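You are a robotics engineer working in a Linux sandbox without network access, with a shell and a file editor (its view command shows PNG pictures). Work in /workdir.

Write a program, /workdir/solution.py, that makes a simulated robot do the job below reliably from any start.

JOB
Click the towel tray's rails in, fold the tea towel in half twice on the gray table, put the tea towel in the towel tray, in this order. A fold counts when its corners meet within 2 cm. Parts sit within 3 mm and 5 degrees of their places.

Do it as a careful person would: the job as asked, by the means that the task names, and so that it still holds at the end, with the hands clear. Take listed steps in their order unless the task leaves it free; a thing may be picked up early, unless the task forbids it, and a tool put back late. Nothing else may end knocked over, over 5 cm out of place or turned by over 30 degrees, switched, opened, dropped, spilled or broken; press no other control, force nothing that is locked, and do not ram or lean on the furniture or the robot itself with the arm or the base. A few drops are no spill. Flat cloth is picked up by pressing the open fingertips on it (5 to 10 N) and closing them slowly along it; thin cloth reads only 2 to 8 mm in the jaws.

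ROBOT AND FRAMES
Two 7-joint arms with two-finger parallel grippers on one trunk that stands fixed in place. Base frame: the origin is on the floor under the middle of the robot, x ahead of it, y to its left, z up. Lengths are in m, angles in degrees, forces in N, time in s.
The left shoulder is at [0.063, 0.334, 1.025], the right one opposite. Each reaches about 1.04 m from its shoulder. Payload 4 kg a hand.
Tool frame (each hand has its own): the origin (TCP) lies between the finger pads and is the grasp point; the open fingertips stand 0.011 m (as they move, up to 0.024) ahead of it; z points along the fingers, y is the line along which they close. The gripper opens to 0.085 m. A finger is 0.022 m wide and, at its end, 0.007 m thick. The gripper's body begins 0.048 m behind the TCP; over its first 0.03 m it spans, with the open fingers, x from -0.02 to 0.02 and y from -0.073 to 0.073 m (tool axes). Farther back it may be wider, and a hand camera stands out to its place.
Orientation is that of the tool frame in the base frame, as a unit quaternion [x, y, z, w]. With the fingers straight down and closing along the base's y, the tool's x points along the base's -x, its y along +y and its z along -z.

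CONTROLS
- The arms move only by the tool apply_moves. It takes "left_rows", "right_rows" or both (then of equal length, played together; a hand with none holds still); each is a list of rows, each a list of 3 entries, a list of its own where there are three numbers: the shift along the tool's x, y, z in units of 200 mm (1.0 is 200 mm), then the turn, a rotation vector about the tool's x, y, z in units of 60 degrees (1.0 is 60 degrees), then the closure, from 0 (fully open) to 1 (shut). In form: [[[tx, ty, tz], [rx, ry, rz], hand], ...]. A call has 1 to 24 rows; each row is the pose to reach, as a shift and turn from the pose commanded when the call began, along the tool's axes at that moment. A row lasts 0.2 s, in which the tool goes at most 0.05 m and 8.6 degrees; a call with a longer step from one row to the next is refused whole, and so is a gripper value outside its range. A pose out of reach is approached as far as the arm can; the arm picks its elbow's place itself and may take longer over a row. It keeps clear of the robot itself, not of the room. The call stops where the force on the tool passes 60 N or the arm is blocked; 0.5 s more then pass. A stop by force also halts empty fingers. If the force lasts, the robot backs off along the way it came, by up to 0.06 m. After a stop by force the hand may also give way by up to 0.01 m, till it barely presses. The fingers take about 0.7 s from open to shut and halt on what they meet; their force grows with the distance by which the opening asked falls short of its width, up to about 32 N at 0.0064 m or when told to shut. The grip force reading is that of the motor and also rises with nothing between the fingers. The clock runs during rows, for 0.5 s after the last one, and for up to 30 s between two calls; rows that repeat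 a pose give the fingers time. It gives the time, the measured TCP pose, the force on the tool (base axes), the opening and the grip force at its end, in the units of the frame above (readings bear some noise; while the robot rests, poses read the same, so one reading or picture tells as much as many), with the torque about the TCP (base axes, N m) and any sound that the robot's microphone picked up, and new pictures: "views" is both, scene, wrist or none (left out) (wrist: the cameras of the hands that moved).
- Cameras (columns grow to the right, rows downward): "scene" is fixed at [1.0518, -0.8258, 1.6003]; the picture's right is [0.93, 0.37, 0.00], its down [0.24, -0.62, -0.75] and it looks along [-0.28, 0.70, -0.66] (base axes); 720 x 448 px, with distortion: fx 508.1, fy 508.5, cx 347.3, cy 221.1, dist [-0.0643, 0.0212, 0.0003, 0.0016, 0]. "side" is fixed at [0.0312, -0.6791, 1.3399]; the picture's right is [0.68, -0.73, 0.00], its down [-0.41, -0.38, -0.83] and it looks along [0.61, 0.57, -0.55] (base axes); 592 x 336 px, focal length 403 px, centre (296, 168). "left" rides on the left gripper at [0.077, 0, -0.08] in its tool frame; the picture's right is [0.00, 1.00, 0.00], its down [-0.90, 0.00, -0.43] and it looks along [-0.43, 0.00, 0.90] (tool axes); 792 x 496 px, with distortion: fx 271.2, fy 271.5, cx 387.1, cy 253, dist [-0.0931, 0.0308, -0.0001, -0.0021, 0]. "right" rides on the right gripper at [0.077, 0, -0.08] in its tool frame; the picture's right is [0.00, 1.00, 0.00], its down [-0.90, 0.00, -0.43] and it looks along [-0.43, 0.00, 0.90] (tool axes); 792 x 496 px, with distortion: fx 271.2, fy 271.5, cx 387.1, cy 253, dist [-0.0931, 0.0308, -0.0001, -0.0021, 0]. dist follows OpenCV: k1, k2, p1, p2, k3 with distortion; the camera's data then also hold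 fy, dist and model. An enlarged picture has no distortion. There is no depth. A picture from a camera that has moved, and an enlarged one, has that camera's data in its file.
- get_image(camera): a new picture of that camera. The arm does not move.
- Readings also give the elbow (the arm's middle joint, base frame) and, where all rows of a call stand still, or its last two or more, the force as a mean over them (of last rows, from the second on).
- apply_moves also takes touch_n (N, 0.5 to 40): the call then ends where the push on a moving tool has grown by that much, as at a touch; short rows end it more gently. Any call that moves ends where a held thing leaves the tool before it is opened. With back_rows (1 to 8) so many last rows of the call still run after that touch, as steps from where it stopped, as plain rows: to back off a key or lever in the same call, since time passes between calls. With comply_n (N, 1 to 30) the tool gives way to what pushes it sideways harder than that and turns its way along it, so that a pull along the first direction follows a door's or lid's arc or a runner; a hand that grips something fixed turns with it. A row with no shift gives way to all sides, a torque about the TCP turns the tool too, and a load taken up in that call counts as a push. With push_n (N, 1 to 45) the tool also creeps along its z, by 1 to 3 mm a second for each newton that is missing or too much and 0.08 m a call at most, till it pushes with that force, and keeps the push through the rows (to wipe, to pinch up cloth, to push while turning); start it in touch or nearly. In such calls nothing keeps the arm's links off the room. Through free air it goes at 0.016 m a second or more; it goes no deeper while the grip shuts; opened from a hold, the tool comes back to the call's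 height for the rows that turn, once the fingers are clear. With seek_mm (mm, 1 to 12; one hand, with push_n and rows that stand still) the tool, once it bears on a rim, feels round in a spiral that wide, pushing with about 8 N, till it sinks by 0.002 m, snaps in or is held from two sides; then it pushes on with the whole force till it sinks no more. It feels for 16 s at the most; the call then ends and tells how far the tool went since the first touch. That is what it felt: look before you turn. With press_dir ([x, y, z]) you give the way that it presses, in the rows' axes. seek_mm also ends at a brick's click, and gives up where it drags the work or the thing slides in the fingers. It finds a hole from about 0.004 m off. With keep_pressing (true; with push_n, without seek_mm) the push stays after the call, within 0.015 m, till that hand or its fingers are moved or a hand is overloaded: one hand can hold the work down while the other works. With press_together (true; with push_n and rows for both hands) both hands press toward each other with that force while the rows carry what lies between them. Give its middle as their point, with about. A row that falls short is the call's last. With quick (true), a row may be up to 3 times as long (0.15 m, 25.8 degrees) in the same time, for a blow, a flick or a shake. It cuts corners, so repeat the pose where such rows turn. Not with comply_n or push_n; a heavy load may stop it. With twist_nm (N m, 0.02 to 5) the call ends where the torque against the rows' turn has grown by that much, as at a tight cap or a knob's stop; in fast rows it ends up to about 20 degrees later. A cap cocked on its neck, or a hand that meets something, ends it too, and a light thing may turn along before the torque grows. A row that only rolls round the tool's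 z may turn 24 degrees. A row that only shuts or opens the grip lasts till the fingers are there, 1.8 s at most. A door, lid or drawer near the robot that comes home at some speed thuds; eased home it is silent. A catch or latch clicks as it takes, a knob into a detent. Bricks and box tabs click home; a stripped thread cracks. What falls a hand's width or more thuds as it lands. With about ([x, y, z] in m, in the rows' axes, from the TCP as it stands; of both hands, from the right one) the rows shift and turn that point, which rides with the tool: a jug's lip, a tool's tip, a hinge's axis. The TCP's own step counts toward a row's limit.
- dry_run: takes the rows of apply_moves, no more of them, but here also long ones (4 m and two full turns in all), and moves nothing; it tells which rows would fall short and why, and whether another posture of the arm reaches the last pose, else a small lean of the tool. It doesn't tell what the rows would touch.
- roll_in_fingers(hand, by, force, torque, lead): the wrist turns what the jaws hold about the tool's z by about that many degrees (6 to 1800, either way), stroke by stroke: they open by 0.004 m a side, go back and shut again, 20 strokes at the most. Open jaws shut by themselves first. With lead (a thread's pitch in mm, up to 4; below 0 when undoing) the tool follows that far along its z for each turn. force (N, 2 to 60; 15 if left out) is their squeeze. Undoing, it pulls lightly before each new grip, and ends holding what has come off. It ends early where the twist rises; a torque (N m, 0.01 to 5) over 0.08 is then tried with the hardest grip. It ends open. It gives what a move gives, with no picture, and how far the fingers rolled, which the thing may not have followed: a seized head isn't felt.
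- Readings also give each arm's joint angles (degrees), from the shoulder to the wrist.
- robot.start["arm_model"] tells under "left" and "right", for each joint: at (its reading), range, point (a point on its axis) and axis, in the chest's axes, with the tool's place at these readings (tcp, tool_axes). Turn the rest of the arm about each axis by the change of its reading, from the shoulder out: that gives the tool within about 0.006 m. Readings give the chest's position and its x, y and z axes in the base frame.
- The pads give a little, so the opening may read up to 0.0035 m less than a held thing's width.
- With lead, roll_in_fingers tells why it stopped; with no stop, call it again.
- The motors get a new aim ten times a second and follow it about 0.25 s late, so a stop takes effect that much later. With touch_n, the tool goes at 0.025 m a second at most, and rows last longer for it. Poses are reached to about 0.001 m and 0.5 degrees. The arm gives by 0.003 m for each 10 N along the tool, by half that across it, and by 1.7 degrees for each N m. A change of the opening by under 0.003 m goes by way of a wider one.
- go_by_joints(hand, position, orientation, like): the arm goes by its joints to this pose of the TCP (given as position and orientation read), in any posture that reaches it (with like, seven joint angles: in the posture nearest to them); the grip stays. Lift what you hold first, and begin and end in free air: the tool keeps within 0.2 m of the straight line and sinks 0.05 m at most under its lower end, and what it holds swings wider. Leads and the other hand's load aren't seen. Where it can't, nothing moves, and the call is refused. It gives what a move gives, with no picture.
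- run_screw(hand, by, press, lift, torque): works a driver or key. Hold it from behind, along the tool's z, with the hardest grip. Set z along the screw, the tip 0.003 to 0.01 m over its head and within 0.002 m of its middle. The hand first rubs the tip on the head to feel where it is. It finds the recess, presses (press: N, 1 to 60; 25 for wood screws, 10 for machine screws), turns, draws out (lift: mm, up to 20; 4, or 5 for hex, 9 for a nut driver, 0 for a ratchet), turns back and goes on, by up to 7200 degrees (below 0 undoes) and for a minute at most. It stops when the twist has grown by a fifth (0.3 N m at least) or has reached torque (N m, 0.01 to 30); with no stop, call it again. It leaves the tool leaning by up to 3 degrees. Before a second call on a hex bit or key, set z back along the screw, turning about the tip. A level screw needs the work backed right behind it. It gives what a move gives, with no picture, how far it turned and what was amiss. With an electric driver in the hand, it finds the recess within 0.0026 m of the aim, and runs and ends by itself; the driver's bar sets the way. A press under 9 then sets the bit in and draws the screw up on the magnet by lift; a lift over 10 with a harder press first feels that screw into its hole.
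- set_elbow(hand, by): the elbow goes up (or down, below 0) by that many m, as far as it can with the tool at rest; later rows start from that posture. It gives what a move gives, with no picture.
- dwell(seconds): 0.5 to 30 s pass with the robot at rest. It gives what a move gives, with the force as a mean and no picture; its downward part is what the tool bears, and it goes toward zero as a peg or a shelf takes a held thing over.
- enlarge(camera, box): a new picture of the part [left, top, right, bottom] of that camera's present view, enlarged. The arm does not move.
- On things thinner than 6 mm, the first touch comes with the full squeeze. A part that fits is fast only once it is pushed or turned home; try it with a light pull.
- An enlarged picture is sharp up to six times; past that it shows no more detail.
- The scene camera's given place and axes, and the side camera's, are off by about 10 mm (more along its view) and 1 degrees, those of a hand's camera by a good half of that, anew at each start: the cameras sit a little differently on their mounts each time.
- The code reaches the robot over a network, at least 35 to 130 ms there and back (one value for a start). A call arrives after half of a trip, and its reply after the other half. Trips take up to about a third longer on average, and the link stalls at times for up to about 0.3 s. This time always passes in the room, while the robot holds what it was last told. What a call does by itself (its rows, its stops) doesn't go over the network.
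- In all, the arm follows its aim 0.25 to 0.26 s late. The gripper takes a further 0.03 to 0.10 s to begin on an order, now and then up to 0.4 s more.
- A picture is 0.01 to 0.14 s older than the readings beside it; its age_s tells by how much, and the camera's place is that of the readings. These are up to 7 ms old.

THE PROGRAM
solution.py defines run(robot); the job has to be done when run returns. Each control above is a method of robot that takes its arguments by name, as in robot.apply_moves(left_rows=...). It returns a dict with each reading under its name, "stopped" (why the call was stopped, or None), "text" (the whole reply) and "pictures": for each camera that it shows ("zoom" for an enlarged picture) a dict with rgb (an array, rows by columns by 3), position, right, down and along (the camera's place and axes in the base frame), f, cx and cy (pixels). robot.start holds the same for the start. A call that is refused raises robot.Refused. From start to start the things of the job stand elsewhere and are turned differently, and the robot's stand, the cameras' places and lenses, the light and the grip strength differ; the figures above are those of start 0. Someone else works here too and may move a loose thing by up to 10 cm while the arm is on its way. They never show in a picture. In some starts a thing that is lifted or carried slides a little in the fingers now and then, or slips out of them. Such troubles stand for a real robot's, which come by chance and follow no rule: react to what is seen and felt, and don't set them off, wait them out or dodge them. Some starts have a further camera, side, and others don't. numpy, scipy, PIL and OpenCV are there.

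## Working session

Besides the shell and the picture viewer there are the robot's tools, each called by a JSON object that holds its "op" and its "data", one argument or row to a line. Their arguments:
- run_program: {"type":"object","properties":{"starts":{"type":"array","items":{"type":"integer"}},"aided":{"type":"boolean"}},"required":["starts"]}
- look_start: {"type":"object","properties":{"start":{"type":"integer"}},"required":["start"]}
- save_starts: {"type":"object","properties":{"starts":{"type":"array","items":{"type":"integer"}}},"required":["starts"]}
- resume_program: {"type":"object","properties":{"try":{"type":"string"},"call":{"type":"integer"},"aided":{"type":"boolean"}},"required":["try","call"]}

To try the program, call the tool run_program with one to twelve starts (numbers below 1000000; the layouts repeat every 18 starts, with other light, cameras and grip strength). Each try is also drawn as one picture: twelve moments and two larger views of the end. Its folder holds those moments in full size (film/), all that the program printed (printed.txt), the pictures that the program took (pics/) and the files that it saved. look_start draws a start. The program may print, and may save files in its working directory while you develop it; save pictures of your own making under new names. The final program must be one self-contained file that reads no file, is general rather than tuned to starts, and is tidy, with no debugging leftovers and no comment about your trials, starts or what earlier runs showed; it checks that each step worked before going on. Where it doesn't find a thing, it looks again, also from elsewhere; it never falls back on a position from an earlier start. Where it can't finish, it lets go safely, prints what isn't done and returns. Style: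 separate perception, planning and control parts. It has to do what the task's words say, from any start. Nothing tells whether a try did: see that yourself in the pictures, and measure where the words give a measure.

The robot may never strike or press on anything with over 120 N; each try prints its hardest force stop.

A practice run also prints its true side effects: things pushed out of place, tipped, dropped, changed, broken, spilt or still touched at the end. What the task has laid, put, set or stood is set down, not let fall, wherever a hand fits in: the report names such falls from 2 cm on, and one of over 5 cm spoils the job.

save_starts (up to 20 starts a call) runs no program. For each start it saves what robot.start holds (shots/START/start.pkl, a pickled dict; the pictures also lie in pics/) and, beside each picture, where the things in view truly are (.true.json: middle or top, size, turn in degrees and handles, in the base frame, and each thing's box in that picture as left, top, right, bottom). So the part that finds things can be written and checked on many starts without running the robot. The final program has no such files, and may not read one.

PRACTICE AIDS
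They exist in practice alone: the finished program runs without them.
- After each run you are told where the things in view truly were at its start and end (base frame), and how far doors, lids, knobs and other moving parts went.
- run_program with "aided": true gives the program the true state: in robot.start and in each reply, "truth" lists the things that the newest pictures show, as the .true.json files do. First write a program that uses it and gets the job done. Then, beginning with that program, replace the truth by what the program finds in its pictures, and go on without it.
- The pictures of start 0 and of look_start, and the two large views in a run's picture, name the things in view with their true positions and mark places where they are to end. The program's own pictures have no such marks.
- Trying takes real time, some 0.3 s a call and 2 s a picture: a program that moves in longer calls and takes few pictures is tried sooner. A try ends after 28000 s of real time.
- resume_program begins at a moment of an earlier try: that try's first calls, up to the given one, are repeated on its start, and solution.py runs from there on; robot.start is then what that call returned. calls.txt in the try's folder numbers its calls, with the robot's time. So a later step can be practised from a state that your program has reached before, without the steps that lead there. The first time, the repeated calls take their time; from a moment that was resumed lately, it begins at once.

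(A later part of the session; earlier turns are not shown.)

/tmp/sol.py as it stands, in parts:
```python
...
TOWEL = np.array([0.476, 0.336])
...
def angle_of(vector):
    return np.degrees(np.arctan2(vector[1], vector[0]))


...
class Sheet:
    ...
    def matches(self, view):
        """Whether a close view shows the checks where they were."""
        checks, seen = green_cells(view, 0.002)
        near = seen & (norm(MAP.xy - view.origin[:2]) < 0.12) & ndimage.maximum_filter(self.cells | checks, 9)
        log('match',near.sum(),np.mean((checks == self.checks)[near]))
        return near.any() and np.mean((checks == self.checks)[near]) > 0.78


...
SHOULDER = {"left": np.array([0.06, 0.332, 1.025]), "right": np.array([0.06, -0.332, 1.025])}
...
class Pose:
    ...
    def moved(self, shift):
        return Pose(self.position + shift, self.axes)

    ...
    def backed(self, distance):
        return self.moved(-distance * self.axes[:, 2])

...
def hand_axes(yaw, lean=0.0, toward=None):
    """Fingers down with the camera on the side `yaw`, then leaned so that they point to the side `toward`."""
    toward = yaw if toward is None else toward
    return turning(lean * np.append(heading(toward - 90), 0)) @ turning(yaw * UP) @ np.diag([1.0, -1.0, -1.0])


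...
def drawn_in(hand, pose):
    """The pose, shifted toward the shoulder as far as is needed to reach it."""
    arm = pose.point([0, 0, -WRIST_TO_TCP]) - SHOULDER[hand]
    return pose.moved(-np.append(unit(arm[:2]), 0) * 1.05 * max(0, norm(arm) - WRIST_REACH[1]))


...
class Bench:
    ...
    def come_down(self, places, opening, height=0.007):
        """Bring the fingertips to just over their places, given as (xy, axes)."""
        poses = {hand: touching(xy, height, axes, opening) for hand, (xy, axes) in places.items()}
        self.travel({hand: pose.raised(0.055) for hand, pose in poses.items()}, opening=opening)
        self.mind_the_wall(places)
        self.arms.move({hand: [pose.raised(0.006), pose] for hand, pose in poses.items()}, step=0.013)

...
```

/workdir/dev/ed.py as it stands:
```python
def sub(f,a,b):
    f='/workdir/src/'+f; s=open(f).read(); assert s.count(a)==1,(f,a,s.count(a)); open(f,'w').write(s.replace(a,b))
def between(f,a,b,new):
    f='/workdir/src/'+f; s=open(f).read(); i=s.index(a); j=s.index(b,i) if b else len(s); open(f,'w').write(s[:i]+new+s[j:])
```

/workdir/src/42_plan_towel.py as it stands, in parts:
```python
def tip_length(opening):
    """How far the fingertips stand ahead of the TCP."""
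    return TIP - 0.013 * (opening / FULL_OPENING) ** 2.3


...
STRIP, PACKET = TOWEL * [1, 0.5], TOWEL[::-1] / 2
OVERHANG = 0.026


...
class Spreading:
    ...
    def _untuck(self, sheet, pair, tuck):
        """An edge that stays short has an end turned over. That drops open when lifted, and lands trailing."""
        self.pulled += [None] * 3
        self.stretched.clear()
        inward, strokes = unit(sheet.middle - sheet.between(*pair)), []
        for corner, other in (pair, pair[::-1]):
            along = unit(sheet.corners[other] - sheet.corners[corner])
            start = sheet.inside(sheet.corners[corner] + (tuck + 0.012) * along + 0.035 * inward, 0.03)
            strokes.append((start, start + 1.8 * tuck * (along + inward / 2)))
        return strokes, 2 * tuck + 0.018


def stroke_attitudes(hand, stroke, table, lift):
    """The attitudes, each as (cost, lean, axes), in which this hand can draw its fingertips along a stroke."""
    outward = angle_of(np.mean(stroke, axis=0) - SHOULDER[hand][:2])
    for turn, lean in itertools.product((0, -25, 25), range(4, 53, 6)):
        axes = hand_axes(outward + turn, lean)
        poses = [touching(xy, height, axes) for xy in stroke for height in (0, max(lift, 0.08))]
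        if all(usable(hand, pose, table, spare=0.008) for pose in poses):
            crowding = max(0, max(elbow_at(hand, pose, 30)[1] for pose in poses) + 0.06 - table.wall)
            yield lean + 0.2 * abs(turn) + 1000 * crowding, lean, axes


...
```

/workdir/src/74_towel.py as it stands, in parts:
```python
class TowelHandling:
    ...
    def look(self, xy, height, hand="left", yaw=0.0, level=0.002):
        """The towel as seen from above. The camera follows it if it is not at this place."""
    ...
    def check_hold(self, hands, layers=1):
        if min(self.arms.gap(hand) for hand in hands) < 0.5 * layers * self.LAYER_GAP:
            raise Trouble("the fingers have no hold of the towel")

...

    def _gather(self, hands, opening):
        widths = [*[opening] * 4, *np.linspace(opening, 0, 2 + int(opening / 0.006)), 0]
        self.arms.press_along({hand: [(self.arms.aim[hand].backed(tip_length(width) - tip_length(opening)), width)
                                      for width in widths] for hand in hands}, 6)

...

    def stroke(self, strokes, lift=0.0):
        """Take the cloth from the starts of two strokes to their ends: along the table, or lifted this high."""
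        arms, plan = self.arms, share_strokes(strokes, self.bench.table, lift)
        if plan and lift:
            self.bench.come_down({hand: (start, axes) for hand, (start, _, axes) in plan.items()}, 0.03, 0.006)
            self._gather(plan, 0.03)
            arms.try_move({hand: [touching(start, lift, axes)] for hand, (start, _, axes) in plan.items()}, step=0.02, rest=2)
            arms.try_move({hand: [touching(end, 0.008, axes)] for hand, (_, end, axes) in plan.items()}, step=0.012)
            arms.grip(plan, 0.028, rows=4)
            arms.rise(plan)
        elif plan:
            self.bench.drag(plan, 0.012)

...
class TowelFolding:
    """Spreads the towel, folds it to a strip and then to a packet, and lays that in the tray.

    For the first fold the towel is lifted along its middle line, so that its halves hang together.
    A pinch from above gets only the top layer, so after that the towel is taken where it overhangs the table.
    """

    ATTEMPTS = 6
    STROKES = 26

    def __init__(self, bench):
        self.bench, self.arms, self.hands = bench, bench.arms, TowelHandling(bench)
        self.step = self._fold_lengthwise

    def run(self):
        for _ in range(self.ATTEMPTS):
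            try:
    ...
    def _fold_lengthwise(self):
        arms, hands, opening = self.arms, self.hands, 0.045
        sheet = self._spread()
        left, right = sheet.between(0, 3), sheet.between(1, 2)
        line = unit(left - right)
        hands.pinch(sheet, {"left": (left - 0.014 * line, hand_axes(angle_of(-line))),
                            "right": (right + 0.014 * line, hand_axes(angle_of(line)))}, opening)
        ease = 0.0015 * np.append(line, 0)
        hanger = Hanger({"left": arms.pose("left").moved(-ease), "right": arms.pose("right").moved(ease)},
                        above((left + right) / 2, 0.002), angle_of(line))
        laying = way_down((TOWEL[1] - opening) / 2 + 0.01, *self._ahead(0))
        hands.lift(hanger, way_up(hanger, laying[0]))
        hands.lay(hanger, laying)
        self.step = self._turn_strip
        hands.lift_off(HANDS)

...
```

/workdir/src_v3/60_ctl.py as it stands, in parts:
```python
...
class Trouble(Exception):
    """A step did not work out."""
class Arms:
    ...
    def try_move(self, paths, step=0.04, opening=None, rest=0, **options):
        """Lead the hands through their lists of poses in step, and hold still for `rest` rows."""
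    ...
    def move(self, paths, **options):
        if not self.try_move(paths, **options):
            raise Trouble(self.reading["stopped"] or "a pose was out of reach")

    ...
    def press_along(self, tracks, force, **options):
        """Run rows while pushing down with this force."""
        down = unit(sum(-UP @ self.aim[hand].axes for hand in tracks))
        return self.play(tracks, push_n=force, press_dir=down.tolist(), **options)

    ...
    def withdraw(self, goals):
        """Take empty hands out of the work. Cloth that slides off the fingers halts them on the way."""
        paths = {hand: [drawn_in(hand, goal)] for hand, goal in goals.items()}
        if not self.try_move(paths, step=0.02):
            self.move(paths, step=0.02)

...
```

View /workdir/v/m.png

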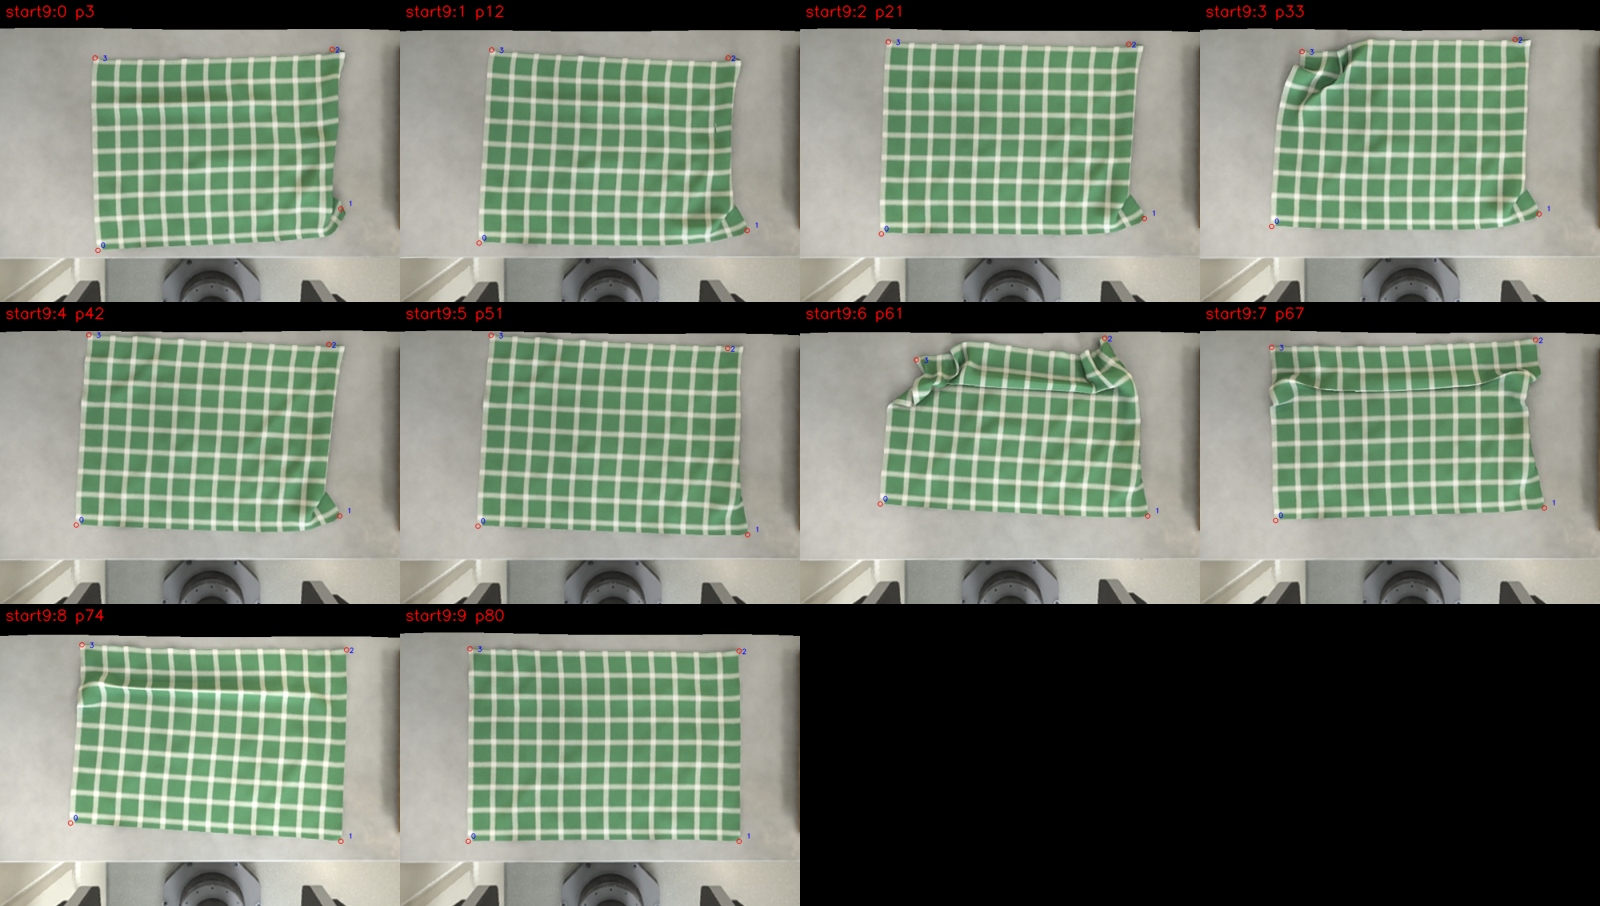

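```bash
cd /workdir && grep "'push_n': 6" runs/077_start9/log.txt | cut -c1-260; ./tws 073_start15; sed -n 1,400p src/72_rails.py
```

```text
26 t=614/65 {'push_n': 6} L [0.8428,0.1904,0.7682] F[-1.9,-1.0,6.7] g0.004 J[5,69,-13,45,16,45,-5] | R [0.8397,-0.1809,0.7682] F[-0.6,0.6,5.5] g0.0001 J[20,69,29,46,-37,48,19] 
55 t=683/154 {'push_n': 6} L [0.8581,0.1713,0.7676] F[-0.7,-3.2,6.1] g0.0018 J[9,72,-6,36,5,49,0] | R [0.8442,-0.1682,0.7691] F[-0.2,3.8,6.6] g0.0027 J[17,69,20,44,-27,46,15] 
073_start15 
  p2 f1 [0.478 0.476 0.17  0.173 0.506 0.507] rag 0.004 gap 6 
  p8 f1 [0.478 0.485 0.172 0.175 0.513 0.511] rag 0.005 gap 7 
  p17 f1 [0.172 0.175 0.463 0.468 0.498 0.496] rag 0.005 gap 7 
     JAWS[0.01,0.0113] true [[944,109,743],[472,104,738],[471,101,737],[941,104,741]] 
     far[[0.767,-0.055],[0.762,0.114]][[0.764,-0.052],[0.767,0.121]] true [[764,115,743],[521,103,987],[520,93,990],[761,110,741]] 
  p38 f2 [0.175 0.175 0.239 0.244 0.298 0.299] rag 0.007 gap 7 [[2,1,-4],[0,0,0],[3,-5,0],[-1,-4,-6]] 
  p45 f2 [0.176 0.176 0.242 0.245 0.3   0.301] rag 0.009 gap 7 [[2,1,-4],[0,0,0],[2,-5,0],[-1,-4,-6]] 
  p68 f2 [0.171 0.166 0.235 0.227 0.28  0.293] rag 0.009 gap 10 [[-8,-4,2],[0,0,0],[0,1,-2],[-4,-7,3]]  
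class RailHandling:
    """Takes, carries, turns over and sets down one rail at a time."""

    def __init__(self, bench):
        self.bench, self.arms = bench, bench.arms
        self.grip = self.rail = None
        self.upper_edge = np.zeros(2)

    def holding(self):
        return self.grip is not None and self.arms.gap(self.grip.hand) > RAIL_THICKNESS - 0.005

    def grips(self, hand, rail, **options):
        return rail_grips(hand, rail, [self.bench.tray, *self.bench.rails_besides(rail)], self.bench.table, **options)

    def _hand_for(self, rail):
        """The nearer hand, unless only the other one can take the rail."""
        return min(HANDS, key=lambda hand: (not self.grips(hand, rail), norm(rail.xy - SHOULDER[hand][:2])))

    def inspect(self, hand, rail):
        """Measure a standing rail from close above, just before taking it."""
        bench = self.bench
        yaw = next((grip.yaw for grip in self.grips(hand, rail)), 0.0)
        view = bench.view_from(hand, viewing_pose(hand, rail.xy, 0.05 + 0.75 * rail.length, bench.table, yaw))
        measured, quality = fit_outline([view], [view.outline(view.dark_wood)], rail, lambda box: [box], 0.009)
        if quality < 0.6 or wood_along(view, measured) < 0.85:
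            raise Trouble("a rail is not where it was seen")
        bench.forget(rail)
        return measured

    def pick(self, grip, rail):
        arms, hand, pose = self.arms, grip.hand, grip.pick_pose(rail)
        arms.grip([hand], grip.opening)
        self.bench.travel({hand: pose.raised(0.045)})
        self.bench.mind_the_wall([hand])
        arms.place(hand, pose.raised(0.035))
        if arms.try_move({hand: [pose]}, step=0.005, touch_n=4):
            arms.place(hand, pose)
        elif norm(arms.pose(hand).position - pose.position) < 0.006:
            arms.move({hand: [arms.pose(hand).raised(0.003)]})
        else:
            arms.rise([hand])
            raise Trouble("the fingers met something on the way down to a rail")
        arms.grip([hand], 0.0, rows=5)
        self.grip, self.rail = grip, rail_at(rail.xy, rail.yaw, rail.length, standing=arms.gap(hand) < RAIL_HEIGHT - 0.003)
        if not self.holding():
            self.bench.missed = rail
            raise Trouble("the fingers missed a rail")

    def carry(self, goal, hover):
        """Carry the held rail, as low as the things on the way allow, to just over its goal."""
        arms, hand = self.arms, self.grip.hand
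        start = arms.aim[hand]
        lift = carrying_lift(start, goal, self.rail.length, self.bench.heights())
        level = self.grip.pose(replace(self.rail, foot=lift)).position[2]
        lifted, over = (drawn_in(hand, pose.raised(max(level - pose.position[2], 0))) for pose in (start, goal.raised(hover)))
        clear = lifted.moved([0, min(0, self.bench.table.wall - 0.18 - lifted.position[1]), 0])
        arms.move({hand: [lifted, *swing(hand, drawn_in(hand, clear), over)]}, step=0.035, rest=1)
        if not self.holding():
            raise Trouble("a rail slipped out of the fingers")
        self.bench.mind_the_wall([hand])
        arms.move({hand: [goal.raised(hover)]}, step=0.005, touch_n=5)
        arms.place(hand, goal.raised(hover))

    def release(self):
        hand = self.grip.hand
        self.arms.grip([hand], max(self.arms.gap(hand), RAIL_THICKNESS) + 0.02, rows=4)
        self.grip = None
        self.arms.rise([hand], 0.045)

    def _resting(self, grips, rail):
        """One of these grips, a free place for the rail, and the pose that stands it there."""
        places = resting_places(rail.length, self.bench.heights() > 0, self.bench.table, rail.xy)
        for grip, place in itertools.product(grips, places):
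            for goal in grip.poses_at(replace(rail, xy=place.xy, yaw=place.yaw), self.bench.table):
                return grip, place, goal
        raise Trouble("no hand can bring a rail to a free place")

    def _lower_and_release(self, depth):
        hand = self.grip.hand
        self.arms.try_move({hand: [self.arms.aim[hand].raised(-depth)]}, step=0.004, touch_n=4)
        self.release()

    def stand_aside(self):
        _, place, goal = self._resting([self.grip], self.rail)
        self.carry(goal, 0.025)
        self._lower_and_release(0.035)
        self.bench.rails.append(place)
        return place

    def fetch(self, rail):
        """Stand a rail where the right hand can take it squarely."""
        hand = self._hand_for(rail)
        self.bench.park(other_hand(hand))
        rail = self.inspect(hand, rail)
        if not self.grips(hand, rail):
            self._draw_free(hand, rail)
            raise Trouble("a rail was hemmed in")
        self.pick(self._resting(self.grips(hand, rail)[:20], rail)[0], rail)
        return self.stand_aside()

    def retrieve(self, rail):
        """Stand a fallen rail on edge again, or else draw it to where it can be taken."""
        hand = self._hand_for(rail)
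        grips = self.grips(hand, rail) + self.grips(other_hand(hand), rail)
        if not grips:
            self._draw_free(hand, rail)
            return
        grip = min(grips, key=lambda grip: edge_turned_up(grip) @ self.upper_edge < 0)
        self.bench.park(other_hand(grip.hand))
        self.pick(grip, rail)
        if not stands(self.rail):
            self._hand_over()
        self.upper_edge = np.zeros(2)
        self.stand_aside()

    def tip_over(self, rail):
        """Lay a rail that stands upside down on its side, so that it can be taken up the right way."""
        arms, bench = self.arms, self.bench
        side = roomier_side(rail, bench.heights(), bench.table)
        for grip in self.grips("right", rail)[:1]:
            pose = grip.pick_pose(rail).raised(0.012)
            bench.travel({"right": pose.raised(0.03)}, opening=0.04)
            arms.try_move({"right": [pose, pose.moved(np.append(0.034 * side, 0))]}, step=0.005, touch_n=6)
            arms.rise(["right"])
            self.upper_edge = -side

    def _draw_free(self, hand, rail):
        bench = self.bench
        stroke = rail.xy, rail.xy + freeing_shift(rail, [bench.tray, *bench.rails_besides(rail)], bench.table)
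        attitudes = sorted(stroke_attitudes(hand, stroke, bench.table), key=lambda entry: entry[0])
        if not attitudes:
            raise Trouble("no hand can get at a rail")
        bench.drag({hand: (*stroke, attitudes[0][-1])}, step=0.005, height=rail.top + 0.005)

    def _hand_over(self):
        arms, giver = self.arms, self.grip
        upright, taker, poses = handover(giver, self.rail, self.bench.heights(), self.bench.table)
        self.carry(poses[giver.hand], 0.0)
        free_hand = taker
        try:
            arms.place(taker.hand, poses[taker.hand].backed(0.1), poses[taker.hand].backed(0.035), opening=taker.opening)
            arms.move({taker.hand: [poses[taker.hand]]}, step=0.005, touch_n=5)
            arms.grip([taker.hand], 0.0, rows=6)
            if abs(arms.gap(taker.hand) - RAIL_THICKNESS) > 0.005:
                raise Trouble("the second hand missed a rail")
            self.grip, self.rail, free_hand = taker, upright, giver
        finally:
            hand = free_hand.hand
            arms.grip([hand], 0.056, rows=3)
            arms.move({hand: [arms.aim[hand].backed(0.07), parking_pose(hand)]})

    def let_go(self):
        """Stand a rail that is still held on a free place, or else right where it is, and take the hands away."""
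        with suppress(Trouble):
            if self.holding():
                self.stand_aside()
        with suppress(Trouble):
            if self.holding():
                self._lower_and_release(self.arms.aim[self.grip.hand].position[2] - TABLE_Z - TIP)
        self.grip = None
        self.bench.clear_hands()


class TrayAssembly:
    """Clicks the four rails into the tray. The right hand fits them; the left one fetches those out of its reach."""

    ATTEMPTS = 50

    def __init__(self, bench):
        self.bench, self.arms, self.hands = bench, bench.arms, RailHandling(bench)
        self.slid = np.zeros(2)
        self.clicks = self.arms.clicks

    def run(self):
        bench = self.bench
        for _ in range(self.ATTEMPTS):
            try:
                bench.survey()
                if bench.strays:
                    self._recover_stray()
                    continue
                for index in sorted({0, 1, 2, 3} - bench.filled_seats):
                    self._fit(index)
                bench.locate_tray()
                self._slide_tray(-self.slid)
                self._check_seats()
                return
            except Trouble as trouble:
                print(f"Rails: {trouble}; looking again.")
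                self.hands.let_go()
        raise Trouble(f"only {len(bench.filled_seats)} of the 4 rails are in")

    def _check_seats(self):
        bench = self.bench
        view = bench.locate_tray()
        lost = {index for index in bench.filled_seats if wood_along(view, seats(bench.tray)[index]) < 0.3}
        bench.filled_seats -= lost
        if lost:
            raise Trouble("a rail is no longer in its slot")

    def _recover_stray(self):
        """Deal with the uppermost of the rails that do not stand on the table."""
        bench = self.bench
        bench.measure_strays()
        rail = max(bench.strays, key=lambda rail: rail.foot)
        bench.forget(rail)
        for index, seat in enumerate(seats(bench.tray)):
            if stands(rail) and norm(rail.xy - seat.xy) < 0.011 and abs(wrap(rail.yaw - seat.yaw, 180)) < 4:
                self.hands.pick(rail_grips("right", seat, [], bench.table)[0], seat)
                self._press_home(index)
                return
        self.hands.retrieve(rail)

    def _fitting_grip(self, rail, seat):
        """A grip of the right hand that can take the rail straight to its seat, if there is one."""
        return next((grip for grip in self.hands.grips("right", rail, shifts=[0])
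                     if abs(grip.lean) <= 20 and not grip.roll and grip.poses_at(seat, self.bench.table)), None)

    def _fit(self, index):
        bench, hands = self.bench, self.hands
        bench.park("left")
        self._check_seats()
        if bench.filled_seats:
            self._slide_tray(shift_into_reach(seats(bench.tray)[index]))
        fitting = [rail for rail in bench.rails if rail.length == seats(bench.tray)[index].length]
        if not fitting:
            raise Trouble("a rail was not found")
        rail = min(fitting, key=lambda rail: rail.xy[1])
        if self._fitting_grip(rail, seats(bench.tray)[index]) is None:
            rail = hands.fetch(rail)
        bench.park("left")
        bench.locate_tray()
        seat = seats(bench.tray)[index]
        rail = hands.inspect("right", rail)
        grip = self._fitting_grip(rail, seat)
        if grip is None:
            raise Trouble("a rail stands out of reach")
        hands.pick(grip, rail)
        goal = grip.poses_at(seat, bench.table)[0]
        hands.carry(goal, 0.016)
        self.arms.try_move({"right": [goal]}, step=0.002, touch_n=3)
        self._press_home(index)

    def _press_home(self, index):
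        """Feel the held rail into the slot under it, and press till it clicks."""
        arms, bench, hands = self.arms, self.bench, self.hands
        tray, touch = bench.tray, arms.pose("right").position[2]
        if arms.clicks == self.clicks and hands.holding():
            arms.press("right", 16, rows=6, seek_mm=4)
        if arms.clicks > self.clicks:
            bench.filled_seats.add(index)
            self._ease_off()
            return
        sank = arms.pose("right").position[2] < max(touch - 0.004, hands.grip.pose(seats(tray)[index]).position[2] + 0.002)
        if sank and hands.holding():
            rail = hands.stand_aside()
            bench.locate_tray()
            if norm(bench.tray.xy - tray.xy) < 0.012:
                hands.tip_over(rail)
                raise Trouble("a rail went in without a click, and is being turned over")
        raise Trouble("a rail did not click in")

    def _ease_off(self):
        self.clicks = self.arms.clicks
        self.arms.try_move({"right": [self.arms.pose("right")]})
        self.hands.release()

    def _slide_tray(self, shift):
        """Slide the tray over the table by its nearest rail, and press that rail home once more."""
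        arms, bench = self.arms, self.bench
        if norm(shift) < 0.005:
            return
        handle = min(bench.fitted, key=lambda seat: seat.xy[0])
        self.hands.pick(rail_grips("right", handle, [], bench.table)[0], handle)
        start = arms.aim["right"]
        arms.try_move({"right": [start.moved(np.append(shift, 0))]}, step=0.005, touch_n=12)
        arms.press("right", 14, rows=4)
        shift = (arms.pose("right").position - start.position)[:2]
        self.slid += shift
        bench.tray = replace(bench.tray, xy=bench.tray.xy + shift)
        self._ease_off()
```

```bash
cd /workdir && grep -h "other arm" runs/0[5-7]*/log.txt | cut -c1-420 | tail -5; grep -c "other arm" runs/0[5-7]*/log.txt | grep -v ':0'
```

```text
27 t=606/526  L [0.5349,-0.2259,0.7818] F[0.2,0.1,0.2] g0.0 J[44,58,-10,65,15,34,-11] | R [0.8696,-0.2265,0.7962] F[0.2,0.1,0.1] g0.0 J[15,72,33,34,-36,57,13] ['left hand out of reach, approached as far as the arm can: row 2 (row 2: the arm would meet the other arm; short by 0.013 m and 0.0 degrees)']
28 t=607/527  L [0.5349,-0.2259,0.7869] F[-0.2,-0.5,0.4] g0.0 J[44,58,-10,65,15,35,-11] | R [0.8691,-0.2248,0.8066] F[0.0,-1.0,0.8] g0.0 J[15,71,33,34,-36,58,13] ['left hand out of reach, approached as far as the arm can: row 1 (row 1: the arm would meet the other arm; short by 0.013 m and 0.0 degrees)']
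runs/074_start9/log.txt:2
```

```bash
cd /workdir && PYTHONPATH=dev python3 - <<'EOF'
from ed import *
sub('42_plan_towel.py','def stroke_attitudes(hand, stroke, table, lift):','def stroke_attitudes(hand, stroke, table, lift=0.0):')
sub('42_plan_towel.py','(tuck + 0.012) * along + 0.035 * inward, 0.03)','(tuck + 0.02) * along + 0.035 * inward, 0.034)')
sub('42_plan_towel.py','return strokes, 2 * tuck + 0.018','return strokes, 2 * tuck + 0.02')
sub('74_towel.py','''for hand, (start, _, axes) in plan.items()}, 0.03, 0.006)
            self._gather(plan, 0.03)''','''for hand, (start, _, axes) in plan.items()}, PLEAT, 0.006)
            self._gather(plan)''')
between('74_towel.py','    def _gather(self','    def stroke(self','''    def _gather(self, hands):
        widths = [*[PLEAT] * 4, *np.linspace(PLEAT, 0, 9), 0]
        self.arms.press_along({hand: [(self.arms.aim[hand].backed(tip_length(width) - tip_length(PLEAT)), width)
                                      for width in widths] for hand in hands}, 6)

    def pinch(self, sheet, places):
        """Gather a pleat at each hand's place, given as (xy, axes)."""
        self.bench.come_down(places, PLEAT, 0.006)
        if not all(sheet.matches(self.arms.look(hand)) for hand in places):
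            raise Trouble("the towel has moved")
        self._gather(places)
        self.check_hold(places, 2)

''')
sub('74_towel.py','arms, hands, opening = self.arms, self.hands, 0.045','arms, hands = self.arms, self.hands')
sub('74_towel.py','hand_axes(angle_of(line)))}, opening)','hand_axes(angle_of(line)))})')
sub('74_towel.py','(TOWEL[1] - opening) / 2','(TOWEL[1] - PLEAT) / 2')
sub('42_plan_towel.py','OVERHANG = 0.026\n','PLEAT, OVERHANG = 0.045, 0.026\n')
sub('74_towel.py','STROKES = 26','STROKES = 32')
sub('60_ctl.py','''        """Take empty hands out of the work. Cloth that slides off the fingers halts them on the way."""
        paths = {hand: [drawn_in(hand, goal)] for hand, goal in goals.items()}
        if not self.try_move(paths, step=0.02):
            self.move(paths, step=0.02)''','''        """Take empty hands out of the work. Cloth that slides off the fingers, or the other arm, may halt them once."""
        if not self.try_move({hand: [drawn_in(hand, goal)] for hand, goal in goals.items()}, step=0.02):
            apart = 0.03 * ("other arm" in self.reading["text"])
            self.move({hand: [drawn_in(hand, goal.moved([0, apart * np.sign(SHOULDER[hand][1]), 0]))]
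                       for hand, goal in goals.items()}, step=0.02)''')
EOF
(cat dev/t_all.py; echo; echo "TowelFolding.ATTEMPTS=2") | ./mk
```

```text
(no output)
```

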